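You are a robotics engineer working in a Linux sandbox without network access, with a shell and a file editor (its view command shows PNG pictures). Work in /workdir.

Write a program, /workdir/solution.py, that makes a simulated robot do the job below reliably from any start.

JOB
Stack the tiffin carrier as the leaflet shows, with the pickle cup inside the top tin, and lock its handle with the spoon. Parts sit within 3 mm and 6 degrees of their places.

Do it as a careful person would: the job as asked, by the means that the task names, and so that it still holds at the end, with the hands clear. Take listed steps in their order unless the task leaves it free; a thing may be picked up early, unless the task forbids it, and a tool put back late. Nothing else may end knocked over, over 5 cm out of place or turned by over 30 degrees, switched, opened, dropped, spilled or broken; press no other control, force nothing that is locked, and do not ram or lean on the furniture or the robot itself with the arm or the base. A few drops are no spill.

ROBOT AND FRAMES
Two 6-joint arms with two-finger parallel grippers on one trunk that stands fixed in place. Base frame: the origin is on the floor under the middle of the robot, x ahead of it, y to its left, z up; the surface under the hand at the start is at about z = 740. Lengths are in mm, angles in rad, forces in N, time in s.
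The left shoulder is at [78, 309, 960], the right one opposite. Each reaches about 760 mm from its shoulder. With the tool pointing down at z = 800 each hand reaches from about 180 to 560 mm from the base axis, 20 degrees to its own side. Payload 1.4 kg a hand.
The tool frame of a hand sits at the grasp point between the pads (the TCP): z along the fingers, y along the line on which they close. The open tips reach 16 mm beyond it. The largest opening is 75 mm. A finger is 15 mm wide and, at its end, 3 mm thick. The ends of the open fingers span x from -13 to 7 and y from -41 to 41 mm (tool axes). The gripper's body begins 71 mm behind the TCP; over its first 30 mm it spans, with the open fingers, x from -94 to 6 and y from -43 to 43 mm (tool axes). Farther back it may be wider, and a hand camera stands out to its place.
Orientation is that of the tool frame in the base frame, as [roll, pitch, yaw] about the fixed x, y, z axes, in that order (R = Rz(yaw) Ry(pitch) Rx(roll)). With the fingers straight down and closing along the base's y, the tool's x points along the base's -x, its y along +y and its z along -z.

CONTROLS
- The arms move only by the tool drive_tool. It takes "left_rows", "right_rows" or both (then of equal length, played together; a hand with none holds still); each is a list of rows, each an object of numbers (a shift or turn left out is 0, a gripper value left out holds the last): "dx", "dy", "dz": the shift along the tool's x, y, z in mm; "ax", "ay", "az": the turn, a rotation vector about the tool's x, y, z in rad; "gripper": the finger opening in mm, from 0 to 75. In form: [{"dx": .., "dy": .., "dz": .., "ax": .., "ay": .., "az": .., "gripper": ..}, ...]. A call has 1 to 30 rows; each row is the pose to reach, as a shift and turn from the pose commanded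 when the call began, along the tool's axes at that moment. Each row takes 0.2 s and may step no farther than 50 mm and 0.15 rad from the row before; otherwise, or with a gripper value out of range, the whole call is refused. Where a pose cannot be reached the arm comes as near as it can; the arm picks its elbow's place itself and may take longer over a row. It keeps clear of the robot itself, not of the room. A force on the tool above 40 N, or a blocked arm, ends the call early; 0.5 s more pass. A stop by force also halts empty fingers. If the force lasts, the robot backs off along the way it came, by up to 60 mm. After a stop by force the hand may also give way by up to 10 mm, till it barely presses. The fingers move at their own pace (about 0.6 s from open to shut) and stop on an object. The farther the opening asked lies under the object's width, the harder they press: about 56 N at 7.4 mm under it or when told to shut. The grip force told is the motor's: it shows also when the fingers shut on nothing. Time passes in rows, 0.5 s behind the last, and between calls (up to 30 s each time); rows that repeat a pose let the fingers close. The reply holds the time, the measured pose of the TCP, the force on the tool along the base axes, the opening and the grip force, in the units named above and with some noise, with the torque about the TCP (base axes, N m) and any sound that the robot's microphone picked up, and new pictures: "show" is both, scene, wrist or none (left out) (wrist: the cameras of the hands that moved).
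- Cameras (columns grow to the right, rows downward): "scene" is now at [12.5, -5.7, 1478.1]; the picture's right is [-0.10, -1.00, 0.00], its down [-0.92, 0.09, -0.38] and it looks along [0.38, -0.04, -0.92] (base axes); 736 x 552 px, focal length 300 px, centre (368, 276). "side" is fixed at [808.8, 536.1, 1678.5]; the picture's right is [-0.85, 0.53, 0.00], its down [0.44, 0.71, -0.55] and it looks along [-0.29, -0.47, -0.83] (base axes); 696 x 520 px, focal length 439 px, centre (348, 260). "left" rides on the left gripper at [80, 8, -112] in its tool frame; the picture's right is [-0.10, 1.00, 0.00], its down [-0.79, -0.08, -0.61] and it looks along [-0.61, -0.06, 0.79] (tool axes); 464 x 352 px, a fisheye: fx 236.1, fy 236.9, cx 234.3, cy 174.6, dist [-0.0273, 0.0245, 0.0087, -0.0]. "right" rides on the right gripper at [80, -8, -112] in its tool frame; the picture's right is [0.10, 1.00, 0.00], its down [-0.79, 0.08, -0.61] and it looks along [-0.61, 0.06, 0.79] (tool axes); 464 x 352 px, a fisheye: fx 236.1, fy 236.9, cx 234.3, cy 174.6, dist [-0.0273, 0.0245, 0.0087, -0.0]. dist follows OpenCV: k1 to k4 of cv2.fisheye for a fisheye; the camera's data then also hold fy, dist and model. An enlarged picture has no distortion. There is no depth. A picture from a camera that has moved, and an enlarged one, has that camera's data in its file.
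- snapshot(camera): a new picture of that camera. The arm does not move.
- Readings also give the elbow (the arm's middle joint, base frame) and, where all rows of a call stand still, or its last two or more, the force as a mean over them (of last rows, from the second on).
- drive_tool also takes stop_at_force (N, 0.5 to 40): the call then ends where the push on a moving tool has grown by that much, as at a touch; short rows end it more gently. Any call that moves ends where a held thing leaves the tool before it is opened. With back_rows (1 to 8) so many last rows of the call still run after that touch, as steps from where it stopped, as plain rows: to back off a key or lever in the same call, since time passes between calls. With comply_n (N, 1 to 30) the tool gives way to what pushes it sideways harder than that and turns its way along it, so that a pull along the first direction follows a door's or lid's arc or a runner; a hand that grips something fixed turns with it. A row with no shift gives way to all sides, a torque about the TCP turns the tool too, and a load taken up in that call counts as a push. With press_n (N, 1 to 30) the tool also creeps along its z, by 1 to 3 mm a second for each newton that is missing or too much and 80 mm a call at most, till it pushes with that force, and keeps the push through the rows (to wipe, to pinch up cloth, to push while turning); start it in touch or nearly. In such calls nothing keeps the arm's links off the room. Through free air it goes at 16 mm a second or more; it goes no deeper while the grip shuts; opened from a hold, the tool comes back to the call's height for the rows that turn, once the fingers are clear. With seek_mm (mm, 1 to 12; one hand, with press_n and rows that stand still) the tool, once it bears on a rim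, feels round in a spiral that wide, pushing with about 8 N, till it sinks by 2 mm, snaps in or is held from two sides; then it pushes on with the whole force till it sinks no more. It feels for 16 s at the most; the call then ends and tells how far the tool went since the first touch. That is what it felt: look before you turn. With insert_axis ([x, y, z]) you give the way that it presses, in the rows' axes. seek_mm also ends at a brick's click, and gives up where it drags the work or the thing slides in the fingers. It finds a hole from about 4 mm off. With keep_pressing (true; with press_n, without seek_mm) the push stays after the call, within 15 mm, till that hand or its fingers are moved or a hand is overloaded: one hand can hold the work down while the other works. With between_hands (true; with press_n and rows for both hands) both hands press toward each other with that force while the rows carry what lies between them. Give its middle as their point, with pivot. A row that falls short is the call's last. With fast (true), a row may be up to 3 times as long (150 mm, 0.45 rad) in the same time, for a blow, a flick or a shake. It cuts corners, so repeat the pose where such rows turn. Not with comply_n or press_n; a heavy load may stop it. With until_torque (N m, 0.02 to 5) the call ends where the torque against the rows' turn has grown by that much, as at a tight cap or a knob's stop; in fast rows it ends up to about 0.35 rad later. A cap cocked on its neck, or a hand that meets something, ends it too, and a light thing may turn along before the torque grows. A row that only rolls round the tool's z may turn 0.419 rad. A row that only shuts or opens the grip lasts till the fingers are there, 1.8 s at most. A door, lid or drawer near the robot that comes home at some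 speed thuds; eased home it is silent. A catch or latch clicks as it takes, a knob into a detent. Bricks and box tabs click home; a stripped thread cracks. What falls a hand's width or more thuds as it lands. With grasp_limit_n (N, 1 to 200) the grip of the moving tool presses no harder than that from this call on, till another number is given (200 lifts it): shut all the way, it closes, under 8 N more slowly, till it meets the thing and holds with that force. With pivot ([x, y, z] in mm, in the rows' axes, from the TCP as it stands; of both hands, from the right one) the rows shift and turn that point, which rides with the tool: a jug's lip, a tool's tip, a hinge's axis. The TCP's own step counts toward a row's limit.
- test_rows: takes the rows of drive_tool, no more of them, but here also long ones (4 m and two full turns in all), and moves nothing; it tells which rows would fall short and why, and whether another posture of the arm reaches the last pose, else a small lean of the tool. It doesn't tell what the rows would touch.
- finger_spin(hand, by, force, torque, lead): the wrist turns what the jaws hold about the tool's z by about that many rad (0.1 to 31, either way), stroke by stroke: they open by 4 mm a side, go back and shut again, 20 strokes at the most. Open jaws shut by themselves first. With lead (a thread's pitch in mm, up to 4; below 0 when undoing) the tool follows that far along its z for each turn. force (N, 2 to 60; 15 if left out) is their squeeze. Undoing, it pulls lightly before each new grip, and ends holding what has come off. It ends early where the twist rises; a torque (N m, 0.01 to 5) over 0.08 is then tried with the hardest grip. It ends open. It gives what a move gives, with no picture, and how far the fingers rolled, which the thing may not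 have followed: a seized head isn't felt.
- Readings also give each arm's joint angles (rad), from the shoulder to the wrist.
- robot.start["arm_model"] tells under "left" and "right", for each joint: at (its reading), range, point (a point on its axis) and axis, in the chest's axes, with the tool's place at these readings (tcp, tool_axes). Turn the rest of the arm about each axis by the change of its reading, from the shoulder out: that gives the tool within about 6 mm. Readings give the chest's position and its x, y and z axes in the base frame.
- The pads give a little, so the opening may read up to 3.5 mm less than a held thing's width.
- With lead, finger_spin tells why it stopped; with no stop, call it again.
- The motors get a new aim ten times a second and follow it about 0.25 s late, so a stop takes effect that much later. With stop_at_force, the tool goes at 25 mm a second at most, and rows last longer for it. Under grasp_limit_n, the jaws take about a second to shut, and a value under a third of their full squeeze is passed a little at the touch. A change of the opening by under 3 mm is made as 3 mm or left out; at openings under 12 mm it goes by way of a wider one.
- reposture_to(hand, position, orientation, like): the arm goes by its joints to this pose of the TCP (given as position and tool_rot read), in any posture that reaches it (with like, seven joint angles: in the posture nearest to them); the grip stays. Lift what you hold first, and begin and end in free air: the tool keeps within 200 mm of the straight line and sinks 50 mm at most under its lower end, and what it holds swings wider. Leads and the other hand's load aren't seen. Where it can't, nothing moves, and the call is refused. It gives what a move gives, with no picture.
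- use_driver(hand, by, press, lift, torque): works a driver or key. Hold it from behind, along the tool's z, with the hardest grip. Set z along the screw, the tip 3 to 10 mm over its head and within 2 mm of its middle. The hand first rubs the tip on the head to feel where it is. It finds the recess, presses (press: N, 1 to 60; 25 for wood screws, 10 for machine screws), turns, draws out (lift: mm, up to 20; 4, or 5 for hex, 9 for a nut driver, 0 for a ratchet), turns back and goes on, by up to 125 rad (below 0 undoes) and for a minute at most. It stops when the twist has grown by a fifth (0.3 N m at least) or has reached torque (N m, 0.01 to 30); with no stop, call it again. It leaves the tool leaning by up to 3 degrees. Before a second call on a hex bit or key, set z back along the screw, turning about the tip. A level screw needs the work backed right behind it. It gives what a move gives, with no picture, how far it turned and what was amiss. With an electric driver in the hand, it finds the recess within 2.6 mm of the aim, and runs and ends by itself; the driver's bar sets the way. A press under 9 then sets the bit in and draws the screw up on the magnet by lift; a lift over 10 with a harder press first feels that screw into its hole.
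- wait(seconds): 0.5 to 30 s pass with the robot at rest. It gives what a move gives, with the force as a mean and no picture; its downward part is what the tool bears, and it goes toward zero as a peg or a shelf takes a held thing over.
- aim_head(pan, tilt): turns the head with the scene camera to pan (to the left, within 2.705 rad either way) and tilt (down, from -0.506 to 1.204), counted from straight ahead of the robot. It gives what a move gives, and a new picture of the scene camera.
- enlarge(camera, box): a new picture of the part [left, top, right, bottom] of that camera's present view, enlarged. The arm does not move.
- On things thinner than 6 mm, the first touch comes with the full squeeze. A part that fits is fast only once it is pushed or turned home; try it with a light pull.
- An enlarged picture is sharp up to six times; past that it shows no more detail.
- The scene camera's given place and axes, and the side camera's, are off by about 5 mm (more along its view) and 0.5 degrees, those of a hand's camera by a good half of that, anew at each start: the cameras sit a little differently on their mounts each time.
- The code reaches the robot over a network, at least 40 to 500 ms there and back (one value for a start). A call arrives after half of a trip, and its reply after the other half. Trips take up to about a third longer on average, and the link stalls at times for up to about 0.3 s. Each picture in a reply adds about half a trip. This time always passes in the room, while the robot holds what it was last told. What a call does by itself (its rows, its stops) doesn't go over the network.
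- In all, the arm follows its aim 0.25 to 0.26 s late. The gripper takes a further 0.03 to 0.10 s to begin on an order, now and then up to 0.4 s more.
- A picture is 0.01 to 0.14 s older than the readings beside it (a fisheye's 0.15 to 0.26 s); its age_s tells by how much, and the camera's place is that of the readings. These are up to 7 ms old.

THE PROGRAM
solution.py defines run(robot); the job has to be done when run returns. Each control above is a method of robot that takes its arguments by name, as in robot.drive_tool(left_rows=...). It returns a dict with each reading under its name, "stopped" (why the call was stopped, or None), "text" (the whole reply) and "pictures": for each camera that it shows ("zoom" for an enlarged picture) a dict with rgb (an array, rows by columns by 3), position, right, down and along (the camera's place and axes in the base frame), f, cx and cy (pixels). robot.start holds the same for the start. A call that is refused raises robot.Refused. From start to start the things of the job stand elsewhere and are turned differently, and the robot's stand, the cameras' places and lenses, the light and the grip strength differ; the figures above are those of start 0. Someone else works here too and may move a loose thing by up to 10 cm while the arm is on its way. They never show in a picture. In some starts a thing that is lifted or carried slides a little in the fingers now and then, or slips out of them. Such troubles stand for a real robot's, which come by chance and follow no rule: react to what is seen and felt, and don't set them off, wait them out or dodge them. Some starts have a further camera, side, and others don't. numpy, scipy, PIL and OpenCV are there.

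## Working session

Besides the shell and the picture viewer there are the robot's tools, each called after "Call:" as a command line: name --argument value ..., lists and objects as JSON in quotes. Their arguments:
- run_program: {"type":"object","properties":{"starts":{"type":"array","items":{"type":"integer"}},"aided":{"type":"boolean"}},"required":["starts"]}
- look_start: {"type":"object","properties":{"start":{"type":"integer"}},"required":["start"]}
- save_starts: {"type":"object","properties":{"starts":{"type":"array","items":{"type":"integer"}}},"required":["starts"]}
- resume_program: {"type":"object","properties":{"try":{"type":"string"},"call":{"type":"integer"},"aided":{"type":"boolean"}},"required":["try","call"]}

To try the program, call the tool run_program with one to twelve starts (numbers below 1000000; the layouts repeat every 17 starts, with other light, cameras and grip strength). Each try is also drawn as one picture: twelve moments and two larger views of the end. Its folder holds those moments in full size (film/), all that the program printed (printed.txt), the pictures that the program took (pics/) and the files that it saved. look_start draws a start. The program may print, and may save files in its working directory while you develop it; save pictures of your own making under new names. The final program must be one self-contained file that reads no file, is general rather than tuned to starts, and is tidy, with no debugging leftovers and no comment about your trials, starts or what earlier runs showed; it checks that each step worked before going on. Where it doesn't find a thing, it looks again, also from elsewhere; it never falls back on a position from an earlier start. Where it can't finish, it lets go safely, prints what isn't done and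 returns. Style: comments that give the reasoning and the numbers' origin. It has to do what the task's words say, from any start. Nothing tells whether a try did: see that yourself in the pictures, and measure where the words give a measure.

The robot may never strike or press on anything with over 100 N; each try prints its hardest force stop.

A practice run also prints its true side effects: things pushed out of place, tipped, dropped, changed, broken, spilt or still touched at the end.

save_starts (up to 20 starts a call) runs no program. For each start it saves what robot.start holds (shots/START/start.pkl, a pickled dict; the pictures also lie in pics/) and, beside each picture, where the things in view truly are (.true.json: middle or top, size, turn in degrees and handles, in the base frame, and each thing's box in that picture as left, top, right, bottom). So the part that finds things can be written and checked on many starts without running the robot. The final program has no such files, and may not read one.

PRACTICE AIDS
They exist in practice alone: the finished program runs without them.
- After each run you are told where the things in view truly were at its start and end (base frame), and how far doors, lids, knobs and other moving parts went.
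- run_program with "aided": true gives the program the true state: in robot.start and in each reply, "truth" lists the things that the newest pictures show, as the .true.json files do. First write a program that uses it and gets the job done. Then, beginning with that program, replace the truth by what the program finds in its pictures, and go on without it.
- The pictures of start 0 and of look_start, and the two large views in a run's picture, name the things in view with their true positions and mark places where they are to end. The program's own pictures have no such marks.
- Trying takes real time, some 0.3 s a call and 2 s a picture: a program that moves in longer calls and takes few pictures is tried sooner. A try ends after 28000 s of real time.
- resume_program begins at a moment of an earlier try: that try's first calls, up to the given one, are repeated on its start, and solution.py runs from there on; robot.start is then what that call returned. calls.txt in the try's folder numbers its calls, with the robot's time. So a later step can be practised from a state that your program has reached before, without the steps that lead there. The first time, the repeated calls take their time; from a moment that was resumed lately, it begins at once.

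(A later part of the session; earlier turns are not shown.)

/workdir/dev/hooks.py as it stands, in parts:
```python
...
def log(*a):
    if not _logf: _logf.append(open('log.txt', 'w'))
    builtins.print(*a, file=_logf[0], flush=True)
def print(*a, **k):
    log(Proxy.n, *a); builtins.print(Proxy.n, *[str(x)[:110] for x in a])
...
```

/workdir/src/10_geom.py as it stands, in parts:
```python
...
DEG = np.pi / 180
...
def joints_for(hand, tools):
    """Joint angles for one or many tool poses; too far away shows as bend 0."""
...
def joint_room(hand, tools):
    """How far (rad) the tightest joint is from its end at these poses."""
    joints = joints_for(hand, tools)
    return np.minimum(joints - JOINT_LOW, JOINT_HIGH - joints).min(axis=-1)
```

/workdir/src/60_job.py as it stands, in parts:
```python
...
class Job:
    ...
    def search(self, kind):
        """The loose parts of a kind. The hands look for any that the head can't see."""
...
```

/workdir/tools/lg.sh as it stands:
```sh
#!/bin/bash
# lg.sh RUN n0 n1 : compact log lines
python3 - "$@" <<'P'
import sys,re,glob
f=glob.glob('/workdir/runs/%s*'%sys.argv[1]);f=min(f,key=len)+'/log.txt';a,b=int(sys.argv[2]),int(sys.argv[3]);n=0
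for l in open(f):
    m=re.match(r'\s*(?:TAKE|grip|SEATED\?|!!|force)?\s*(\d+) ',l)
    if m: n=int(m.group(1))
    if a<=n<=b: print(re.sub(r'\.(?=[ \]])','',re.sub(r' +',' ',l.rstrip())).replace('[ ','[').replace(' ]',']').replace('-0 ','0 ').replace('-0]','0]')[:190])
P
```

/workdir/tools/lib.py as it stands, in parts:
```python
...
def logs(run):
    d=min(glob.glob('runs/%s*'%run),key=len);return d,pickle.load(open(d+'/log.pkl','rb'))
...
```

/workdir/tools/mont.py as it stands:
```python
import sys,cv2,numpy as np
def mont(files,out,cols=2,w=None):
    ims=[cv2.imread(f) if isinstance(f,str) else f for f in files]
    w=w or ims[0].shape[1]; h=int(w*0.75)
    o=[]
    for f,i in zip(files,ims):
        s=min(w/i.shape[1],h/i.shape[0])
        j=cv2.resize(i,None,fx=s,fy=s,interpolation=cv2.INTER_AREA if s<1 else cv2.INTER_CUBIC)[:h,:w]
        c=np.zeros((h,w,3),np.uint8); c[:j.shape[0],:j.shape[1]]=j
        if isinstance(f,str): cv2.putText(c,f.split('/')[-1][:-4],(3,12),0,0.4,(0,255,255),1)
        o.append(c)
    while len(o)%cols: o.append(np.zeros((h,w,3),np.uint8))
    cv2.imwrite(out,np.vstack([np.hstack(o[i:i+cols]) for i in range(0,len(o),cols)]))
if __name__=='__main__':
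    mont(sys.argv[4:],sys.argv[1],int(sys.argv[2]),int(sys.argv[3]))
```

```bash
cd /workdir; cat > tools/t_push.py <<'E'
# how far the spoon truly moved while the fingers came down on it, and how it then sat in the hand
import re,glob,sys
for f in sorted(glob.glob('runs/%s/log.txt'%sys.argv[1])):
    L=open(f).read().split('\n');i=0
    for i,l in enumerate(L):
        if l.startswith('TAKE') and ' spoon ' in l and re.search(r'76\d\.?\d*\s*\]\s*->',l):
            T=[];sh=[];off=''
            for m in L[i+1:i+25]:
                if 'sight_part spoon' in m:
                    T.append([int(v) for v in re.search(r'T\s+(-?\d+)\s+(-?\d+)\s+(-?\d+)\s+y\s*(-?\d+)',m).groups()]);sh.append(re.search(r'(\d\.\d+)/',m)[1])
                if 'in hand off' in m: off=re.sub(r' +',' ',m);break
                if 'Trying' in m: off=m;break
            if T: print(f[5:-8],re.sub(r' +',' ',l[l.index('lean'):]),T[0],[b-a for a,b in zip(T[0],T[-1])],sh[-1],off[12:])
E
python3 tools/t_push.py '0[34][0349]_*' | grep -E '^(039|040|043|044)' | cut -c1-170
```

```text
039_start34 lean 20 cost 2.2 [ -7.5 -15. ] [313, 73, 761, -101] [0, 0, 0, 0] 0.88  [-0.7 -1.2 -0.3] [ 0. -0.8 0.9]
039_start35 lean 20 cost 2.5 [-15. -45. -52.5] [207, 123, 761, -98] [0, 0, 0, 0] 0.77  [-3. -1.9 -2.5] [ 0.1 -4.6 2.2]
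039_start36 lean 20 cost 3.1 [ -7.5 -15. ] [261, 136, 761, -90] [0, 0, 0, 0] 0.84  [-0.7 -1.5 0.4] [-0.5 -0.9 1.2]
039_start37 lean 20 cost 2.8 [ -7.5 -15. ] [244, 38, 761, -95] [0, 0, 0, 0] 0.93  [-1.2 -1.4 -0.2] [ 0.3 -1. 1.2]
039_start38 lean 20 cost 2.1 [-15. -45. -52.5] [198, -99, 761, -88] [0, 0, 0, 0] 0.82  [-2.7 -2.8 -5.9] [-0.2 -5.7 2.6]
039_start40 lean 10 cost 4.6 [-22.5 -30. ] [196, 1, 761, -105] [0, 0, 0, 0] 0.81  [ 0.2 -1.6 -3.7] [-0.3 -3.3 1.7]
039_start41 lean 20 cost 2.3 [ -7.5 -15. ] [293, 0, 761, -80] [0, 0, 0, 0] 0.82  [ 0.2 -1.1 -0.9] [ 0.7 -0.8 0.7]
039_start43 lean 20 cost 2.2 [-15. -45. -52.5] [209, 99, 761, -94] [0, 0, 0, 0] 0.85  [-0.8 -1.6 -3.4] [-0.6 -3.7 2.3]
039_start46 lean 20 cost 2.4 [-15. -45. -52.5] [202, 190, 761, -98] [0, 0, 0, 0] 0.89  [-2.8 -1.2 0.2] [ 1.7 -2.3 0.9]
039_start47 lean 20 cost 4.3 [-22.5 -30. ] [188, 3, 761, -93] [0, 0, 0, 0] 0.85  [-2.8 -1.8 -0.7] [ 6.7 -3.8 -0.3]
039_start49 lean 10 cost 4.3 [-15. -45. -52.5] [203, 42, 761, -113] [0, 0, 0, 0] 0.79  [-0.7 -1.7 -3.5] [-1.1 -3.2 2.3]
039_start49 lean 20 cost 3.8 [-15. -45. -52.5] [201, 43, 763, -108] [0, 0, 0, 0] 0.84  [ 0. 0. -0.1] [0. 0. 0.]
039_start8 lean 30 cost 2.8 [-15. -45. -52.5] [181, 210, 761, -90] [0, -1, 0, 0] 0.84  [-5.2 -3.8 -2.1] [ 1.3 -6.3 2.9]
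040_start39 lean 20 cost 1.9 [ -7.5 -15. ] [292, 59, 761, -93] [0, 0, 0, 0] 0.89  [-1.1 -1.5 1.2] [-0.1 -0.6 1.2]
040_start44 lean 30 cost 2.9 [-22.5 -30. ] [194, -52, 761, -75] [0, 0, 0, 0] 0.73  [-0.3 -0.9 2.5] [-2. 0.8 2.6]
040_start45 lean 20 cost 2.1 [-15. -22.5] [257, 147, 761, -96] [0, 0, 0, 0] 0.88  [-0.8 -1.5 -1.7] [-1. -1.6 1.5]
040_start48 lean 20 cost 1.8 [ -7.5 -15. ] [294, 103, 761, -90] [0, 0, 0, 0] 0.82  [-0.5 -1.8 -0.2] [-2. -0.5 1.9]
040_start50 lean 20 cost 2.6 [-15. -22.5] [215, -43, 761, -92] [0, 0, 0, 0] 0.82  [-0.9 -1. -0. ] [-1.1 -0.3 1.3]
040_start51 lean 20 cost 2.1 [ -7.5 -15. ] [313, 73, 761, -101] [0, 0, 0, 0] 0.89  [-1.1 -1.1 -0.4] [ 0.2 -0.9 0.8]
040_start53 lean 20 cost 2.0 [ -7.5 -15. ] [262, 136, 761, -90] [0, 0, 0, 0] 0.82  [-0.8 -1.8 0.7] [-0.6 -0.9 1.5]
040_start57 lean 10 cost 5.6 [-22.5 -30. ] [196, 1, 761, -105] [0, 0, 0, 0] 0.79  [-0.4 -2.2 -6. ] [ 0.7 -5.3 1.9]
040_start60 lean 20 cost 2.6 [-22.5 -30. ] [209, 99, 761, -94] [0, 0, 0, 0] 0.88  [-1.3 -0.9 -1.5] [-0.6 -1.5 1.2]
040_start63 lean 20 cost 2.7 [-15. -45. -52.5] [202, 190, 761, -98] [0, 0, 0, 0] 0.88  [-1.7 -1.5 -3.9] [ 0.7 -4.2 1.6]
040_start64 lean 20 cost 4.0 [-22.5 -30. ] [188, 3, 761, -93] [0, 0, 0, 0] 0.88  [-1.2 -0.2 2. ] [ 7. -1.6 -1.7]
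040_start66 lean 10 cost 6.7 [-30. -37.5] [203, 42, 761, -113] [0, 0, 0, 0] 0.79  [-1.3 -2.1 -6.1] [ 0.6 -7. 2.2]
043_start72 lean 20 cost 2.9 [-22.5 -30. ] [198, -99, 761, -88] [0, 0, 0, 0] 0.90  [-2.2 -1.9 -1.1] [-1.4 -2. 2.3]
043_start76 lean 30 cost 3.2 [-15. -45. -52.5] [181, 210, 761, -90] [0, -3, 0, -1] 0.94  [-6. -3.7 -3.4] [ 0.9 -7.1 3.2]
043_start78 lean 30 cost 3.2 [-22.5 -30. ] [194, -52, 761, -75] [0, 0, 0, 0] 0.76  [-1.8 -0.5 -0.2] [-1.1 -0.5 1.6]
043_start80 lean 20 cost 2.4 [-15. -45. -52.5] [202, 190, 761, -98] [0, -1, 0, 0] 0.91  [-1.8 -1.6 -3.8] [ 0.8 -4.1 1.6]
043_start81 lean 30 cost 3.9 [-15. -45. -52.5] [188, 3, 761, -93] [0, 0, 0, 0] 0.96  [-2.9 -1.4 -0.4] [ 1.3 -2. 1.2]
043_start83 lean 10 cost 5.0 [-15. -45. -52.5] [203, 42, 761, -113] [0, 0, 0, 0] 0.90  [ 0.5 -2.2 -5.7] [-1.6 -2.1 2.9]
043_start83 lean 20 cost 4.9 [-15. -45. -52.5] [203, 44, 762, -113] [0, 0, 0, 0] 0.75 gain: the spoon isn't where it was
043_start84 lean 20 cost 2.5 [-15. -22.5] [215, -43, 761, -92] [0, 0, 0, 0] 0.95  [-0.7 -0.9 -0. ] [-0.3 -0.5 1.1]
043_start86 lean 20 cost 2.1 [-15. -45. -52.5] [207, 123, 761, -98] [0, 0, 0, 0] 0.90  [-3.1 -2. -3.9] [ 0.5 -4.3 1.9]
043_start91 lean 10 cost 5.6 [-22.5 -30. ] [196, 1, 761, -105] [0, 0, 0, 0] 0.93  [-1.1 -1.6 -3.1] [ 1.8 -2.2 1.2]
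043_start93 lean 30 cost 3.4 [-15. -45. -52.5] [181, 210, 761, -90] [0, -1, 0, 0] 0.92  [-6.7 -4.3 -2.7] [ 1.5 -6.8 3.6]
043_start95 lean 30 cost 2.9 [-22.5 -30. ] [194, -52, 761, -75] [0, 0, 0, 0] 0.82  [-1.5 -0.9 -0.1] [-1.1 -0.9 2. ]
044_start100 lean 10 cost 4.6 [-15. -45. -52.5] [203, 42, 761, -113] [0, 0, 0, 0] 0.92  [-1.8 -2.1 -7.5] [ 0.2 -5.7 2.2]
044_start101 lean 20 cost 2.4 [-15. -22.5] [215, -43, 761, -92] [0, 0, 0, 0] 0.94  [ 1.1 -0.7 1.1] [-1.8 0.6 1.3]
044_start102 lean 20 cost 2.0 [ -7.5 -15. ] [313, 73, 761, -101] [0, 0, 0, 0] 0.96  [-0.6 -1.2 0.5] [ 0.6 -0.5 0.6]
044_start103 lean 20 cost 2.1 [-15. -45. -52.5] [207, 123, 761, -98] [0, 0, 0, 0] 0.90  [-2.7 -1.9 -2.1] [-0.1 -4.2 2.4]
044_start103 lean 20 cost 3.0 [-22.5 -30. ] [206, 125, 763, -94] [0, 0, 0, 0] 0.92  [-1.9 -1.8 -2.8] [-1.2 -2.5 2.3]
044_start104 lean 20 cost 2.2 [ -7.5 -15. ] [261, 136, 761, -90] [0, 0, 0, 0] 0.91  [-0.2 -1.7 0.3] [ 0.2 -0.4 1.8]
044_start106 lean 20 cost 2.7 [-22.5 -30. ] [198, -99, 761, -88] [0, 0, 0, 0] 0.92  [-1.6 -2.3 -2.7] [-0.9 -2.4 2.6]
044_start108 lean 10 cost 4.0 [-15. -45. -52.5] [196, 1, 761, -105] [0, 0, 0, 0] 0.94  [-1.2 -2.7 -4.9] [-0.5 -6.1 3.3]
044_start109 lean 20 cost 1.8 [ -7.5 -15. ] [293, 0, 761, -80] [0, 0, 0, 0] 0.90  [-1. -1.4 -0.3] [-0.3 -0.6 1.1]
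044_start110 lean 30 cost 3.5 [-15. -45. -52.5] [181, 210, 761, -90] [0, -4, 0, -2] 0.84  [-5.1 -3.6 -4.8] [-0.7 -8.1 4.3]
044_start110 lean 30 cost 5.4 [-15. -45. -52.5] [178, 205, 763, -87] [0, 0, 0, -1] 0.81 gain: the right arm was stopped: out of reach
044_start110 lean 30 cost 4.4 [-30. -37.5] [178, 204, 763, -88] [0, 0, 0, 0] 0.95 gain: the right arm was stopped: out of reach
044_start110 lean 30 cost 6.8 [-15. -45. -52.5] [178, 204, 764, -88] [0, 0, 0, 0] 0.59 gain: the spoon isn't where it was
044_start110 lean 20 cost 4.7 [-30. -37.5] [178, 204, 764, -88] [0, 0, 0, 0] 0.27 gain: the spoon isn't where it was
044_start110 lean 20 cost 4.7 [-15. -45. -52.5] [178, 204, 764, -88] [0, 0, 0, 0] 0.50 
044_start97 lean 30 cost 2.7 [-15. -45. -52.5] [202, 190, 761, -98] [0, -1, 0, -1] 0.95  [-4. -2. -1.9] [-0.1 -4.9 2.6]
044_start98 lean 30 cost 3.1 [-15. -45. -52.5] [188, 3, 761, -93] [0, -1, 0, 0] 0.94  [-3.7 -1.4 -0.7] [ 0.2 -4.3 2.2]
```

```bash
cd /workdir
grep -n "^def \|^class \|^[A-Z_, ]* = " src/20_vision.py; sed -n '/^def spoon_edges/,/^EDGES/p' src/20_vision.py
```

```text
6:TABLE = 740.0
7:POST_X, POST_TOP = 58.3, 177.0
8:SILL, WINDOW = 155.0, 7.5  # the lower edge and the side of each post's square window
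9:HEIGHT = {"frame": 8.0, "tin": 48.0, "lid": 20.0, "cup": 23.0, "handle": 46.0, "spoon": 7.0}
10:RADIUS = {"frame": 60.0, "tin": 55.0, "lid": 55.0, "cup": 23.0}
11:ROUND = ("lid", "cup")
12:SHANK_RADIUS, BOWL = 2.5, 79.0
13:ON_REST = pose(21 * Z, rot(15 * DEG * X))  # how the spoon lies over the table, on its rest
14:OFF_REST = pose(4.5 * Z, rot(-DEG * Y))
17:PALE, TEAL, BRIGHT, BLACK, STEEL, GREY, ANY = range(7)
23:def edge_rows(points, along, falling, layer):
29:def ring(radius, z, layer, falling=1, count=60):
36:def line(a, b, falling, layer, count):
42:def toward(edges, eye):
47:def box_outline(middle, half, eye, layer, spacing, rounding=0.0, axes=(0, 1, 2)):
64:def sight_meets_box(points, eye, middle, half):
71:def frame_edges(eye):
84:def radius_at_rim(edges, eye):
91:def tin_edges(eye):
102:def lowest_tin_edges(eye):
110:def lid_edges(eye):
118:def seated_lid_edges(eye):
126:def handle_edges(eye):
143:def finger_edges(_):
154:def shank_edges(eye):
171:def spoon_edges(eye):
178:def lying_spoon_edges(eye):
187:EDGES = {"frame": frame_edges, "frame base": lambda _: ring(RADIUS["frame"], HEIGHT["frame"], PALE),
198:def camera_place(picture):
203:TABLE_COLOUR = np.array([100, 67, 60])  # a dull red, as the cameras show it on average
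206:def is_table(rgb):
211:def table_colour(rgb):
216:def white_balance(picture):
222:class View:
268:def inside_hull(points, corners):
274:def sample(image, pixels):
280:class Drawn:
295:def find_steps(view, drawn, reach):
318:class Fit:
329:def spreads(sideways, height, tilt, turn, roll=None):
334:def spread_axes(guess):
339:FREE = spreads(50, 12, 8, 15)
340:UNLEVELLED = spreads(50, 12, 0.6, 15)
341:STANDING = spreads(50, 0.2, 0.01, 15)
342:UPRIGHT = spreads(50, 0.4, 0.3, 15)  # for the frame, whose posts show the camera's tilt
345:def refine(place, sights, spread, reaches, prior=None):
383:class Slopes:
409:def spun(place, angle):
413:def locate(kind, guess, view, span, spread=FREE, turn=8 * DEG, riders=(), bodies=()):
475:def shank_shown(places, view, bodies):
486:def triangulate(place, sights, span, spread):
499:class Plan:
502:    CELL = 3.0
503:    XS, YS = np.arange(90, 1020, CELL), np.arange(-850, 1000, CELL)
505:    SHAPES = {"frame": ("steel", 8, 60, 60), "tin": ("steel", 48, 55, 55),
def spoon_edges(eye):
    bowl = ring(1, 0.3, STEEL, count=36)
    bowl[:, :6] *= [21, 14, 1, 14, 9, 0]
    bowl[:, 0] += BOWL
    return np.vstack([shank_edges(eye), bowl[bowl[:, 0] > 59.5]])


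def lying_spoon_edges(eye):
    """From close by, the top of the bowl's rim shows. Only the tip tells the pitch, so it weighs more."""
    edges = spoon_edges(eye)
    edges[edges[:, 0] > 59.5, 2] = 1.2
    edges[:, 9] = GREY
    return np.vstack([edges, edges[:2], edges[:2]])


# A model's name begins with its part's kind.
EDGES = {"frame": frame_edges, "frame base": lambda _: ring(RADIUS["frame"], HEIGHT["frame"], PALE),
```

```bash
cd /workdir; sed -n '14,45p;154,170p;187,196p;222,267p;280,497p' src/20_vision.py; cat tools/show.py
```

```text
OFF_REST = pose(4.5 * Z, rot(-DEG * Y))

# Colour layers in which an edge is looked for; ANY takes a step either way in any of them.
PALE, TEAL, BRIGHT, BLACK, STEEL, GREY, ANY = range(7)

# An edge model is an array with a row for each sample: its point, half the stretch of edge
# that it stands for, the direction in which its layer falls, and the layer.


def edge_rows(points, along, falling, layer):
    points = np.atleast_2d(points)
    columns = [np.broadcast_to(v, points.shape) for v in (points, along, falling)]
    return np.column_stack(columns + [np.full(len(points), layer)])


def ring(radius, z, layer, falling=1, count=60):
    angles = (np.arange(count) + 0.5) * 2 * np.pi / count
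    out = np.column_stack([np.cos(angles), np.sin(angles), np.zeros(count)])
    along = np.cross(Z, out) * min(1.5, np.pi * radius / count)
    return edge_rows(out * radius + Z * z, along, out * falling, layer)


def line(a, b, falling, layer, count):
    a, b = np.asarray(a, float), np.asarray(b, float)
    shares = (np.arange(count) + 0.5) / count
    return edge_rows(a + np.outer(shares, b - a), (b - a) * 0.35 / count, falling, layer)


def toward(edges, eye):
    """For samples on an upright wall round the z axis: how squarely it faces the eye."""
    return np.sum(unit(edges[:, :2]) * unit(eye - edges[:, :3])[:, :2], axis=1)

def shank_edges(eye):
    rise = np.arctan2(eye[2], eye[1])
    across = np.array([0, -np.sin(rise), np.cos(rise)])
    rows = [line(-100 * X - 0.4 * across, -100 * X + 0.4 * across, -X, STEEL, 2)]
    for s in (-1, 1):
        side = np.vstack([line((-100, 0.7, 0), (-94, SHANK_RADIUS, 0), s * across, STEEL, 2),
                          line((-94, SHANK_RADIUS, 0), (56, SHANK_RADIUS, 0), s * across, STEEL, 22)])
        # The shank is a mirror. Seen squarely, it is grey only where it throws the sight above
        # the horizon; seen lengthwise, it is grey from side to side.
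        lengthwise = np.abs(unit(eye - side[:, :3])[:, 0]) ** 3
        share = s * lengthwise + (1 - lengthwise) * np.sin((s + 1) * np.pi / 4 - rise / 2)
        for column in (1, 4):
            side[:, column:column + 2] = np.outer(side[:, column] * share, across[1:])
        rows.append(side)
    return np.vstack(rows)


EDGES = {"frame": frame_edges, "frame base": lambda _: ring(RADIUS["frame"], HEIGHT["frame"], PALE),
         "tin": tin_edges, "tin on frame": lowest_tin_edges,
         "lid": lid_edges, "lid in tin": seated_lid_edges,
         "cup": lambda _: ring(RADIUS["cup"], HEIGHT["cup"], PALE, count=48),
         "cup in tin": lambda _: ring(RADIUS["cup"], HEIGHT["cup"], BRIGHT, falling=-1, count=48),
         "handle": handle_edges, "spoon": spoon_edges, "spoon shank": shank_edges,
         "spoon on table": lying_spoon_edges, "fingers": finger_edges}

# ------------------------------------------------------------------ vision

class View:
    """A picture without distortion, its camera's pose, and its colour layers."""

    def __init__(self, picture, place, gains):
        self.place, self.f = place, picture["f"]
        self.centre = np.array([picture["cx"], picture["cy"]]) - 0.5
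        rgb = (picture["rgb"] * gains).astype(np.float32)
        self.size = np.array(rgb.shape[1::-1])
        # Exposure differs between cameras, so the table's red is brought to 100.
        self.table_colour = table_colour(rgb)
        rgb *= 100 / np.clip(self.table_colour[0], 60, 170)
        self.rgb = rgb
        r, g, b = np.moveaxis(rgb, -1, 0)
        light = np.maximum(r, g)
        tint = np.abs(r - g) / (light + 10)  # tells a black part from its shadow
        # A mirror may be white or nearly black, but it is greyer than table, wood and lids.
        # STEEL also counts its brightness, to tell it from the handle and the fingers.
        tinge = np.abs(r - (g + b) / 2) / (light + 10)
        self.layers = np.dstack([1.3 * (g - 0.67 * r), 0.7 * (g - r), g, -0.35 * light - 100 * tint,
                                 25 * np.log(light + 10) - 130 * tinge, -150 * tinge])

    @property
    def eye(self):
        return self.place[:3, 3]

    def project(self, points):
        local = (points - self.eye) @ self.place[:3, :3]
        return self.centre + self.f * local[..., :2] / np.maximum(local[..., 2:], 1.0)

    def scale_at(self, point):
        """Pixels per millimetre."""
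        return self.f / max((point - self.eye) @ self.place[:3, 2], 30.0)

    def shows_wood(self, points):
        """Wood is yellower than the table: its green is a fifth stronger against its blue."""
        _, g, b = (sample(cv2.blur(self.rgb, (5, 5)), self.project(points)) / self.table_colour).T
        return g > 1.09 * b

    def covered(self, pixels, bodies):
        """Which pixels lie outside the picture or within the outline of a convex body."""
        hidden = np.any((pixels < 2) | (pixels > self.size - 3), axis=1)
        for body in bodies:
            hidden |= inside_hull(pixels, self.project(body))
        return hidden


class Drawn:
    """The edges of a part at a pose as a view would show them, less what bodies hide."""

    def __init__(self, kind, place, view, bodies=()):
        edges = EDGES[kind]((view.eye - place[:3, 3]) @ place[:3, :3])
        self.total = len(edges)
        edges = edges[~view.covered(view.project(apply(place, edges[:, :3])), bodies)]
        self.points, self.layer = apply(place, edges[:, :3]), edges[:, 9].astype(int)
        self.pixels = view.project(self.points)
        self.along = view.project(self.points + edges[:, 3:6] @ place[:3, :3].T) - self.pixels
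        falling = view.project(self.points + 0.1 * edges[:, 6:9] @ place[:3, :3].T) - self.pixels
        normal = unit(self.along[:, ::-1] * [1, -1])
        self.normal = normal * np.sign(np.sum(normal * falling, axis=1))[:, None]


def find_steps(view, drawn, reach):
    """Offset (px) and height of the likeliest step across each sample; height 0 if none."""
    pitch, blur = 0.5, 0.9
    kernel = np.arange(-5, 6) * pitch
    kernel = -kernel * np.exp(-0.5 * (kernel / blur) ** 2)
    kernel /= kernel[kernel > 0].sum()
    count = int(reach / pitch) + 7
    offsets = np.arange(-count, count + 1) * pitch
    pixels = (drawn.pixels[:, None, None] + offsets[:, None] * drawn.normal[:, None, None]
              + np.linspace(-1, 1, 7)[:, None, None] * drawn.along[:, None, None])
    profile = sample(view.layers, pixels).mean(axis=1)
    fall = np.lib.stride_tricks.sliding_window_view(profile, len(kernel), axis=1) @ kernel
    fall = np.dstack([fall, 1.5 * norm(fall[..., :STEEL])])
    rows = np.arange(len(fall))
    fall, offsets = fall[rows, :, drawn.layer], offsets[6:-6]
    before, here, after = fall[:, :-2], fall[:, 1:-1], fall[:, 2:]
    peaks = np.where((here >= before) & (here > after) & (here > 6), here, 0)
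    best = np.argmax(np.sqrt(peaks) * np.exp(-0.5 * (offsets / reach) ** 2), axis=1)
    a, b, c = before[rows, best], here[rows, best], after[rows, best]
    fraction = np.clip(0.5 * (c - a) / np.maximum(2 * b - a - c, 1e-6), -0.5, 0.5)
    return offsets[best] + pitch * fraction, peaks[rows, best]


class Fit:
    """A fitted pose; of the samples in view, `share` lie on a step, and `seen` of them all."""

    def __init__(self, place, hits=0.0, shown=1, total=1):
        self.place, self.share, self.seen = place, hits / max(shown, 1), hits / total

    @property
    def good(self):
        return self.share > 0.5 and self.seen > 0.22


def spreads(sideways, height, tilt, turn, roll=None):
    """How far a guess may be off (mm, degrees): along its own x, y and z, and about them."""
    return np.array([sideways, sideways, height, (roll or tilt) * DEG, tilt * DEG, turn * DEG])


def spread_axes(guess):
    """Takes a shift and turn from the base axes to those of the guess, laid level."""
    return np.kron(np.eye(2), rot(-Z * yaw_of(guess)))


FREE = spreads(50, 12, 8, 15)
UNLEVELLED = spreads(50, 12, 0.6, 15)
STANDING = spreads(50, 0.2, 0.01, 15)
UPRIGHT = spreads(50, 0.4, 0.3, 15)  # for the frame, whose posts show the camera's tilt


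def refine(place, sights, spread, reaches, prior=None):
    """Pulls edges onto the steps in (model, view, hiding bodies) triples: robust least squares."""
    prior = place if prior is None else prior
    stiffness = spread_axes(prior).T / np.square(spread) @ spread_axes(prior)
    if sights[0][0].startswith(ROUND):
        stiffness[3:, 3:] += 1e6 * np.outer(prior[:3, 2], prior[:3, 2])  # no spin shows
    for reach in reaches:
        matches, shown, total = [], 0, 0
        for model, view, bodies in sights:
            drawn = Drawn(model, place, view, bodies)
            if len(drawn.pixels) < 8:
                return Fit(place)
            scale = view.scale_at(drawn.points.mean(axis=0))
            across, height = find_steps(view, drawn, max(reach * scale, 1.5))
            matches.append((view, apply(inv(place), drawn.points), drawn.normal / scale,
                            drawn.pixels + across[:, None] * drawn.normal,
                            np.minimum(height / 18, 1)))
            shown, total = shown + len(across), total + drawn.total
        for _ in range(4):
            astray = np.concatenate(offset(prior, place))
            matrix, pull, hits = stiffness.copy(), -stiffness @ astray, 0.0
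            for view, local, normal, found, strength in matches:
                points = apply(place, local)
                pixels = view.project(points)
                miss = np.sum((found - pixels) * normal, axis=1)
                slope = np.column_stack([np.sum((view.project(points + 0.01 * axis) - pixels)
                                                * normal, axis=1) for axis in (X, Y, Z)]) / 0.01
                slope = np.hstack([slope, np.cross(points - place[:3, 3], slope)])
                # Neighbouring samples err together, so each counts as good to 0.4 mm only.
                weight = strength / (1 + (2.5 * miss / reach) ** 2) ** 2 / 0.4**2
                matrix += slope.T @ (weight[:, None] * slope)
                pull += slope.T @ (weight * miss)
                hits += np.sum((strength > 0) * np.exp(-(miss / 0.6) ** 4))
            step = np.linalg.solve(matrix, pull)
            place = pose(place[:3, 3] + step[:3], rot(step[3:]) @ place[:3, :3])
    return Fit(place, hits, shown, total)


class Slopes:
    """A shrunken picture's gradients, for scoring many poses of a model quickly."""

    def __init__(self, view, cell):
        self.cell = max(cell, 1.0)
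        blurred = cv2.GaussianBlur(view.layers, (0, 0), 0.7 * self.cell)
        columns, rows = (np.arange(0, n, self.cell) for n in view.size)
        down, right = np.gradient(sample(blurred, np.dstack(np.meshgrid(columns, rows))),
                                  axis=(0, 1))
        slopes = np.stack([right, down], axis=-1)
        self.slopes = np.pad(slopes[:, :, [PALE, TEAL, BRIGHT, BLACK, STEEL, GREY, BRIGHT]],
                             ((1, 1), (1, 1), (0, 0), (0, 0)))

    def best_shift(self, drawn, span):
        """The best score of the drawn edges within span px either way, and its shift."""
        steps = np.arange(-int(span / self.cell), int(span / self.cell) + 1)
        cells = np.rint(drawn.pixels / self.cell).astype(int) + 1
        columns = np.clip(cells[:, :1] + steps, 0, self.slopes.shape[1] - 1)[:, None]
        rows = np.clip(cells[:, 1:] + steps, 0, self.slopes.shape[0] - 1)[:, :, None]
        layer = drawn.layer[:, None, None]
        fall = -np.einsum("nijk,nk->nij", self.slopes[rows, columns, layer], drawn.normal)
        score = np.clip(np.where(layer == ANY, np.abs(fall), fall) / 9, -0.3, 1).sum(axis=0)
        row, column = np.unravel_index(np.argmax(score), score.shape)
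        return score[row, column] / drawn.total, steps[[column, row]] * self.cell


def spun(place, angle):
    return place @ level((0, 0, 0), angle)


def locate(kind, guess, view, span, spread=FREE, turn=8 * DEG, riders=(), bodies=()):
    """Finds a part within span mm and turn rad of a guess.

    riders are bodies that hide it and go with it (in its axes); bodies stay where they are.
    """
    def hiding(place):
        return [apply(place, body) for body in riders] + list(bodies)

    # Only from close by does a wrong distance matter, and a shift change the part's looks.
    close = norm(guess[:3, 3] - view.eye) < 400 and spread[2] > 5
    depths = np.linspace(-0.75, 0.75, 7 if span > 15 else 3) * span if close else (0,)
    part = kind.split()[0]
    has_ring = part not in ("handle", "spoon")
    turns = [0] if has_ring else np.linspace(-turn, turn, 2 * int(turn / (2.5 * DEG)) + 1)
    # The search goes by the plainest feature, which is the top or the spoon's bowl.
    pivot = pose(BOWL * X if close and part == "spoon" else HEIGHT.get(part, 0) * Z)
    middle = guess @ pivot
    scale = view.scale_at(middle[:3, 3])
    coarse = Slopes(view, 1.5 * scale)
    for reach in (span, 5) if close else (span,):
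        sight, tries = unit(middle[:3, 3] - view.eye), []
        for angle, depth in itertools.product(turns, depths):
            place = shifted(spun(middle, angle) @ inv(pivot), sight * depth)
            drawn = Drawn(kind, place, view, hiding(place))
            if len(drawn.pixels) >= 8:
                score, shift = coarse.best_shift(drawn, reach * scale)
                shift = view.place[:3, :2] @ shift / view.scale_at(middle[:3, 3] + sight * depth)
                if not close:
                    shift -= sight * shift[2] / sight[2]
                tries.append((score, shifted(place, shift), shift))
        tries.sort(key=lambda t: -t[0])
        middle = shifted(middle, tries[0][2]) if tries else middle
    best = Fit(guess)
    plain = "frame base" if close and kind == "frame" else kind  # near posts catch on anything
    for place in [place for _, place, _ in tries[:3 if has_ring else 6]] + [guess]:
        rough = refine(place, [(plain, view, hiding(place))], spread, (3.5, 2.5, 1.6)).place
        fits = [refine(rough, [(kind, view, hiding(rough))], spread, (1.0, 0.8), place)]
        if turn and part in ("tin", "frame"):
            # The ring is placed; the lugs or posts now tell the turn. That starts afresh from
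            # the guess, for an edge may have been drawn to its neighbour.
            ringed = spun(rough, wrap(yaw_of(place) - yaw_of(rough)))
            fine, slack = Slopes(view, 0.7 * scale), 3 * scale * (kind == "frame")
            angle = max(np.arange(-turn, turn, DEG), key=lambda a: fine.best_shift(
                Drawn(kind, spun(ringed, a), view, hiding(ringed)), slack)[0])
            fits.append(refine(spun(ringed, angle), [(kind, view, hiding(ringed))], spread,
                               (2.0, 1.4, 1.0, 0.8), prior=spun(place, angle)))
        if kind == "spoon on table":  # with the bowl placed, the shank is tipped till its end fits
            bowl = rough @ pivot
            hinge = unit(np.cross(X, (view.eye - bowl[:3, 3]) @ bowl[:3, :3]))
            fits += [refine(bowl @ pose(0 * X, rot(angle * DEG * hinge)) @ inv(pivot),
                            [(kind, view, hiding(rough))], spread, (2.5, 1.6, 1.0, 0.8), place)
                     for angle in (-9, -6, -3, 3, 6, 9)]
        for fit in fits[-1:] if part == "tin" else fits:
            # A fit that strays far beyond the guess's spread has caught something else.
            astray = np.abs(spread_axes(guess) @ np.concatenate(offset(guess, fit.place))) / spread
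            if fit.seen > best.seen and astray[2:5].max() < 3.5:
                best = fit
        if best.share > 0.85:
            break
    return best


def shank_shown(places, view, bodies):
    """For each pose of the spoon, how many mm of its shank are greyer than both their sides."""
    points = apply(places, np.outer(np.arange(-96, 54, 5), X))
    across = unit(np.cross(points - view.eye, places[:, None, :3, 0]))
    left, *middle, right = (sample(view.layers, view.project(points + side * across))[..., STEEL]
                            for side in (-3.8, -1.2, 0, 1.2, 3.8))
    ridge = np.max(middle, axis=0) - np.maximum(left, right)
    hidden = view.covered(view.project(points).reshape(-1, 2), bodies).reshape(ridge.shape)
    return 5 * np.sum(np.clip((ridge - 4) / 14, 0, 1) * ~hidden, axis=1)


def triangulate(place, sights, span, spread):
    """Slides each end of the spoon along the first view's sight till the second view agrees."""
    (_, first, _), (_, second, bodies) = sights
    sight = unit(place[:3, 3] - first.eye)
    hinge = unit(np.cross(sight, place[:3, 0])) / 100  # a mm at the spoon's ends
    steps = np.array(list(itertools.product(np.arange(-span, span + 1), repeat=2)))
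    tries = np.array([pose(place[:3, 3] + depth * sight, rot(tip * hinge) @ place[:3, :3])
                      for depth, tip in steps])
    score = shank_shown(tries, second, bodies) * np.exp(-0.1 * (norm(steps * [1, 1.5]) / span) ** 2)
    fit = refine(tries[np.argmax(score)], sights, spread, (2.0, 1.4, 1.0, 0.8), prior=place)
    return fit if shank_shown(fit.place[None], second, bodies)[0] > 22 else Fit(place)

# show.py RUN cols width n n n ... : overlays of logged fits -> view/a.png
exec(open('/workdir/tools/lib.py').read())
d,L=logs(sys.argv[1]);ims=[]
for n in map(int,sys.argv[4:]):
    im=None
    for e in L:
        if e['n']==n and 'fit' in e:
            v=logview(d,e);B=hid(e,e['fit']);im=overlay(v,e['kind'],e['fit'],B,im=im,col=(0,255,255))
            for b in B: cv2.polylines(im,[cv2.convexHull(np.clip(v.project(b),-9999,9999).astype(np.int32))],True,(200,120,60),1)
    if im is None: im=cv2.imread(picfile(d,n))
    cv2.putText(im,str(n),(4,22),0,.8,(0,255,0),2);ims.append(im)
mont(ims,'view/a.png',int(sys.argv[2]),int(sys.argv[3]))
```

```bash
cd /workdir; tools/lg.sh 044_start103 455 490 | cut -c1-170; echo; tools/lg.sh 044_start98 180 210 | cut -c1-150;  echo; tools/lg.sh 044_start106 355 378 | cut -c1-150 | grep -v "in hand"; echo; tools/lg.sh 044_start108 205 232 | cut -c1-150
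```

```text
 458 watch spoon 0.90/0.64 [372.8 -166.4 900.5] t44.9 y-94 d[0 0 0.8] r[-0.5 -0.1 -0.4] F[2 0 1] T 377 -162 899 y-93 t48
 459 stereo spoon 0.84/0.52 [373.4 -167.3 899.6] t44.9 y-93 d[0.5 -1 -1] r[0.8 0 0.5] F[2 0 1] T 377 -162 899 y-93 t48
 tip [45.2 -0.6 2.5] bowl [224.2 -0.1 1.7] rot [45 0.3 0.1] shown 80
 459 watch frame 0.78/0.57 [383 -2.5 740] t0.1 y-93 d[0 0 0] r[0 0 0] F[2 0 1] T 386 2 740 y87 t0
 461 watch spoon 0.90/0.64 [373.1 -164.8 899.7] t45.0 y-94 d[-0.9 1.2 1.1] r[-0.7 0 -0.5] F[2 0 1] T 377 -161 898 y-93 t49
 462 stereo spoon 0.81/0.50 [373.8 -165.6 898.5] t45.0 y-94 d[0.7 -0.8 -1.1] r[0.5 0 0.3] F[2 0 1] T 377 -161 898 y-93 t49
 tip [43.4 0.4 0.7] bowl [222.4 -0.4 1.3] rot [45.2 -0.3 -0.2] shown 80
 462 watch frame 0.81/0.59 [383 -2.5 740] t0.1 y-93 d[0 0 0] r[0 0 0] F[2 0 1] T 386 2 740 y87 t0
 465 watch spoon 0.89/0.62 [374.1 -153.9 900] t45.1 y-94 d[-0.4 1 0.9] r[-0.5 -0.2 -0.3] F[2 1 0] T 378 -150 898 y-93 t48
 466 stereo spoon 0.84/0.50 [374.6 -154.5 899.1] t45.1 y-94 d[0.5 -0.6 -0.9] r[0.4 0 0.2] F[2 1 0] T 378 -150 898 y-93 t48
 tip [32.3 0.7 1.6] bowl [211.3 -0.1 1.6] rot [45.2 -0.1 -0.2] shown 70
 466 watch frame 0.78/0.57 [383 -2.5 740] t0.1 y-93 d[0 0 0] r[0 0 0] F[2 1 0] T 386 2 740 y87 t0
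 469 watch spoon 0.88/0.64 [375.3 -135.2 899.1] t45.2 y-94 d[-0.1 0.5 0.5] r[-0.3 -0.2 -0.5] F[-3 0 -2] T 379 -131 898 y-93 t49
 470 stereo spoon 0.84/0.46 [375.5 -135.3 898.8] t45.2 y-94 d[0.2 0 -0.3] r[-0.2 0 -0.1] F[-3 0 -2] T 379 -131 898 y-93 t49
 tip [13 0.7 0.2] bowl [192 -0.5 2.1] rot [45.3 -0.7 -0.1] shown 50
 470 watch frame 0.77/0.55 [383 -2.5 740] t0.1 y-93 d[0.1 0 0] r[0 0 0] F[-3 0 -2] T 386 2 740 y87 t0
 473 watch spoon 0.96/0.61 [376.8 -104.8 899.1] t45.1 y-94 d[-0.3 0.6 0.4] r[-0.2 -0.1 -0.2] F[0 0 -1] T 381 -101 897 y-92 t48
 474 stereo spoon 0.00/0.00 [376.8 -104.8 899.1] t45.1 y-94 d[0 0 0] r[0 0 0] F[0 0 -1] T 381 -101 897 y-92 t48
 tip [-17.4 -0.3 1.1] bowl [161.6 -0.9 1.9] rot [45.2 -0.3 -0.1] shown 20
 475 sight_load spoon 0.89/0.42 [375.5 -106 895.7] t44.7 y-92 d[-1.6 -0.7 -3] r[-3.2 0.5 1.1] F[0 0 -1] T 381 -101 897 y-92 t48
 in hand off [-2.3 -1.4 -2.5] [0.4 -3.4 1.7]
 476 watch spoon 0.96/0.62 [377.6 -104.8 897.8] t45.0 y-94 d[2.1 1.2 2.1] r[2.2 -0.6 -1.8] F[0 0 -1] T 381 -101 897 y-92 t48
 477 stereo spoon 0.00/0.00 [377.6 -104.8 897.8] t45.0 y-94 d[0 0 0] r[0 0 0] F[0 0 -1] T 381 -101 897 y-92 t48
 tip [-17.4 1.4 -1.7] bowl [161.5 -0.8 1.8] rot [45.1 -1.3 -0.2] shown 20
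477 Trying again: the spoon isn't seen in the hand
 grip 487 15 -> 14.5 shift [-1.9 -4.2 -9.6] skew [-1.3 -3.3 0.5] sag [0.9 -5.8 3.1 0.2 0.5 -0.8] F [-1 -1.1 1.5]

 184 sight_part tin 0.78/0.65 [448.6 -163.5 740.3] t0.2 y9 d[0.3 0 0.3] r[-0.2 0 -1.5] F[2 -1 1] T 451 -160 740 y-169 t0
 187 sight_part tin 0.78/0.66 [448.7 -164 740.3] t0.1 y11 d[0.4 -0.5 0.3] r[-0.1 -0.1 0.2] F[4 -5 -1] T 451 -160 740 y-169 t0
 grip 188 0 -> 2.9 shift [-10.2 -4.6 1.1] skew [-2.2 -0.4 2.9] sag [-0.3 1.8 -9.6 2.2 2.4 1.4] F [2.7 -3.7 0.8]
 190 sight_load tin 0.86/0.65 [444.5 -159.8 761.2] t1.0 y8 d[-0.2 -1.3 -0.2] r[-1.1 -0.1 -2.1] F[1 -1 -3] T 446 -155 761 y-171 t1
 in hand off [0 -1.3 0.1] [2.2 -0.3 1]
 192 sight_load tin 0.74/0.56 [351.5 72.4 942.8] t0.7 y-79 d[0.1 0 0.1] r[-0.1 -0.1 -0.1] F[-6 0 -4] T 350 71 946 y105 t2
 in hand off [-0.1 -1.2 0] [2.2 -0.4 1.1]
 193 watch tin 0.73/0.65 [347.3 66.9 946.7] t1.6 y-76 d[-4.2 -5.5 3.9] r[-1.1 -1.6 3.2] F[-6 0 -4] T 349 71 946 y105 t2
 193 watch frame 0.86/0.54 [351.2 70.7 739.9] t0.2 y-79 d[-0.1 0 0] r[0 0 -0.1] F[-6 0 -4] T 354 74 740 y-79 t0
 198 watch tin 0.74/0.65 [353.2 73.3 919.5] t0.5 y-79 d[1.8 0.5 -1] r[0 0 0.4] F[-3 1 -2] T 356 77 919 y102 t0
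 198 watch frame 0.89/0.52 [351.3 70.7 739.9] t0.2 y-79 d[0.1 0 0] r[0 0 0] F[-3 1 -2] T 354 74 740 y-79 t0
 200 watch tin 0.76/0.67 [352.3 71.4 923.2] t0.2 y-79 d[0.6 0.8 -0.3] r[0 0.1 0.2] F[2 0 -2] T 355 75 923 y101 t0
 200 watch frame 0.88/0.49 [351.3 70.8 739.9] t0.2 y-79 d[0 0 0] r[0 0 -0.1] F[2 0 -2] T 354 74 740 y-79 t0
 203 watch tin 0.71/0.63 [351.7 69.5 899.6] t0.1 y-79 d[-0.5 -0.6 0.3] r[0 -0.1 -0.1] F[1 0 -1] T 354 73 899 y101 t0
 203 watch frame 0.87/0.45 [351.3 70.7 739.9] t0.2 y-79 d[0 0 0] r[0 0 0] F[1 0 -1] T 354 74 740 y-79 t0
 208 watch tin 0.75/0.67 [352.3 57.2 885.8] t5.5 y-79 d[-1.2 -0.7 3.1] r[-0.8 2.1 0.3] F[-2 2 9] T 355 63 886 y101 t6
 208 watch frame 0.51/0.29 [352.9 68.4 739.9] t0.2 y-79 d[1.6 -2.4 0] r[0 0 0] F[-2 2 9] T 354 67 744 y-79 t4
208 Trying again: the tin doesn't line up with its place

 357 sight_part tin 0.77/0.52 [361.1 -1.1 839.1] t1.6 y-90 d[-0.5 -0.5 1.2] r[-1.5 0.4 -0.4] F[0 1 0] T 356 -5 838 y90 t0
 361 sight_part tin 0.75/0.51 [362.6 0 836.5] t1.6 y-89 d[0.9 0.6 -1.4] r[1.5 -0.5 0.6] F[-1 0 1] T 356 -5 838 y90 t0
 365 sight_part tin 0.78/0.54 [361.1 -0.9 837.4] t0.1 y-90 d[-0.6 -0.3 -0.5] r[0 0.1 -0.2] F[-1 1 2] T 356 -5 838 y90 t0
 369 sight_part tin 0.77/0.54 [361.5 -0.7 837.6] t0.1 y-90 d[-0.2 -0.2 -0.3] r[0 0.1 -0.1] F[1 -2 5] T 356 -5 838 y90 t0
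 373 sight_part tin 0.78/0.54 [361.6 -0.8 837.7] t0.1 y-90 d[0 -0.2 -0.2] r[-0.1 -0.1 0.1] F[4 -2 4] T 356 -5 838 y90 t0
 377 sight_part tin 0.77/0.53 [361.2 -0.7 837.9] t0.1 y-90 d[-0.4 -0.1 0] r[0.1 0.1 0] F[-1 1 5] T 356 -5 838 y90 t0
377 Trying again: the cup doesn't line up with its place

 205 examine spoon 0.12/0.12 [340.5 -730.4 744.5] t1.0 y-177 d[0.2 1.1 0] r[0 0 0.3] F[0 -1 0] T 196 1 761 y-105 t15
 206 examine spoon 0.17/0.17 [682.7 406 744.5] t1.0 y-157 d[-4.4 -1.2 0] r[0 0 0.2] F[0 -1 0] T 196 1 761 y-105 t15
 207 examine spoon 0.20/0.20 [695.4 -544.5 761] t15.0 y-81 d[2.4 -3.5 0] r[0 0 1.1] F[0 -1 0] T 196 1 761 y-105 t15
TAKE 207 t=319 tin left [466.7 193.9 740] -> [324 -238 740] lean 40 cost 8.1 [2.3 -1]
 grip 208 22 -> 22.0 shift [0 0 0] skew [0 0 0] sag [0 0 0 0 0 0] F [-0.6 0.2 0.7]
 210 sight_part tin 0.97/0.97 [467.6 187.7 734.4] t4.5 y81 d[0.9 -6.3 -5.6] r[-1.3 4.4 1.2] F[-2 0 1] T 474 192 740 y-100 t0
 212 sight_part tin 0.91/0.86 [467.1 194.8 740.8] t0.1 y80 d[0.4 0.9 0.8] r[0 0.1 0.1] F[-4 1 2] T 474 192 740 y-100 t0
 216 sight_part tin 0.76/0.58 [466.9 195.2 740.3] t0.1 y80 d[0.2 1.2 0.3] r[0 -0.1 0.6] F[1 0 -1] T 474 192 740 y-100 t0
 219 sight_part tin 0.67/0.57 [468.7 202.5 741.5] t0.5 y82 d[2.1 8.5 1.5] r[0.5 0 2.6] F[-3 0 1] T 474 192 740 y-100 t0
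 224 sight_part tin 0.74/0.58 [466.1 192.6 739.2] t0.2 y79 d[-0.6 -1.3 -0.8] r[-0.2 -0.1 -0.8] F[1 0 -1] T 475 194 740 y-99 t0
 227 sight_part tin 0.76/0.58 [464.6 184.3 738.2] t0.6 y77 d[-2 -9.6 -1.8] r[-0.6 0 -2.7] F[1 0 0] T 475 194 740 y-99 t0
 230 sight_part tin 0.67/0.57 [469.1 205.3 742.9] t0.7 y83 d[2.5 11.4 2.9] r[0.7 0.1 3.2] F[0 1 0] T 475 194 740 y-99 t0
230 Trying again: the fingers don't get round the tin
```

```bash
cd /workdir
tools/lg.sh 044_start106 335 357 | cut -c1-150 | grep -v "in hand"; python3 tools/show.py 044_start108 2 560 216 219 227 230; python3 - <<'E'
exec(open('/workdir/tools/lib.py').read())
d,L=logs('044_start98')
for e in L:
    if e['who']=='seen' and 190<e['n']<210: print(e['n'],e['hand'],e['reading'][:3,3],joints_for(e['hand'],e['reading'])/DEG, joint_room(e['hand'],e['reading'][None]).round(2))
E
tools/lg.sh 044_start98 170 180 | grep TAKE; sed -n 203,209p runs/044_start98/calls.txt
```

```text
 grip 335 0 -> 44.2 shift [4.7 1.9 -4.3] skew [0.8 4.1 0] sag [0.3 -1.4 -5.4 2.2 -1.4 -1.1] F [0.8 0.5 0]
 338 sight_part tin 0.96/0.69 [353.8 -24 843.6] t4.3 y-91 d[-7.9 -23.4 5.7] r[-4 -1.5 -1.5] F[0 0 1] T 356 -5 838 y90 t0
 340 sight_part tin 0.95/0.71 [360.7 -2 839.7] t0.3 y-90 d[-1 -1.4 1.8] r[-0.2 0 -0.1] F[3 -1 1] T 356 -5 838 y90 t0
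 342 sight_part tin 0.95/0.71 [362 -0.5 838.2] t0.1 y-90 d[0.3 0.1 0.3] r[0 -0.1 0.1] F[2 -2 1] T 356 -5 838 y90 t0
 344 sight_part tin 0.91/0.73 [362.1 -0.4 836.9] t0.2 y-90 d[0.5 0.2 -1] r[-0.2 -0.1 0.1] F[0 -1 1] T 356 -5 838 y90 t0
 348 sight_part tin 0.78/0.54 [363.1 0.2 837.2] t1.4 y-89 d[1.5 0.8 -0.7] r[1.3 -0.4 0.7] F[2 -2 0] T 356 -5 838 y90 t0
 350 sight_part tin 0.78/0.56 [360.2 -1.1 839] t1.5 y-90 d[-1.4 -0.5 1.1] r[-1.3 0.6 -0.7] F[0 1 -1] T 356 -5 838 y90 t0
 352 sight_part tin 0.76/0.53 [362.2 -0.3 836.8] t1.4 y-89 d[0.5 0.3 -1.1] r[1.4 -0.4 0.4] F[0 -1 0] T 356 -5 838 y90 t0
 357 sight_part tin 0.77/0.52 [361.1 -1.1 839.1] t1.6 y-90 d[-0.5 -0.5 1.2] r[-1.5 0.4 -0.4] F[0 1 0] T 356 -5 838 y90 t0
193 left [406.2  70.3 985.1] [-24.4  21.2  67.   63.3 -36.5 -67.7] [0.4]
198 left [411.7  72.4 957.1] [-23.6  26.1  66.1  64.6 -37.5 -72.9] [0.4]
200 left [409.9  69.5 961.6] [-24.   25.6  65.8  64.8 -37.5 -72.8] [0.4]
203 left [409.8  68.  937.5] [-24.2  26.3  70.3  59.8 -37.6 -72.8] [0.5]
208 left [411.1  59.7 921.4] [-23.6  26.1  75.9  52.1 -41.8 -72.6] [0.6]
TAKE 171 t=250 tin left [448.3 -163.6 740] -> [351.5 70.7 791.3] lean 40 cost 4.3 [1.2 -1]
203 310.7 s enlarge
204 313.5 s drive_tool
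205 315.9 s drive_tool
206 318.2 s drive_tool
207 320.6 s drive_tool
208 320.6 s enlarge
209 323.7 s drive_tool
```

View /workdir/view/a.png

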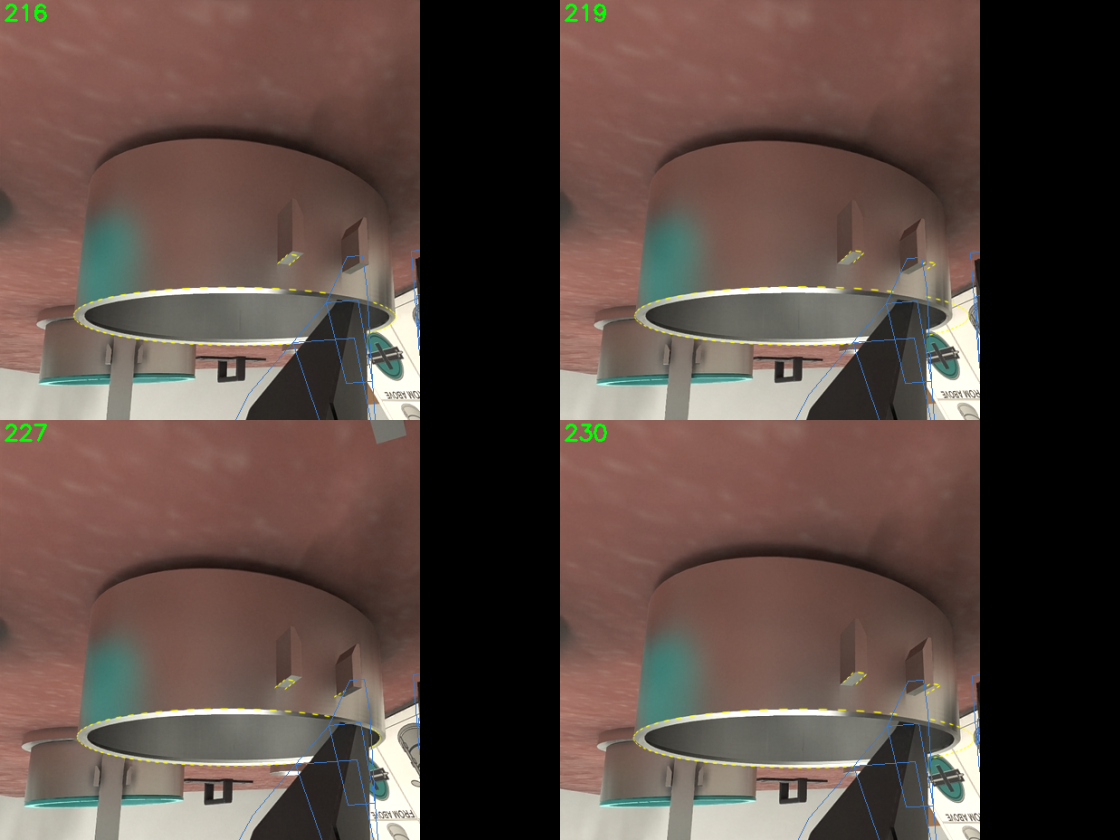

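```bash
cd /workdir; python3 tools/show.py 044_start98 2 640 203 208; cp view/a.png view/b.png; python3 tools/show.py 044_start106 2 640 350 352; python3 -c "
import cv2,numpy as np
a,b=cv2.imread('/workdir/view/a.png'),cv2.imread('/workdir/view/b.png');cv2.imwrite('/workdir/view/a.png',np.vstack([b,a]))"
```

```text
(no output)
```

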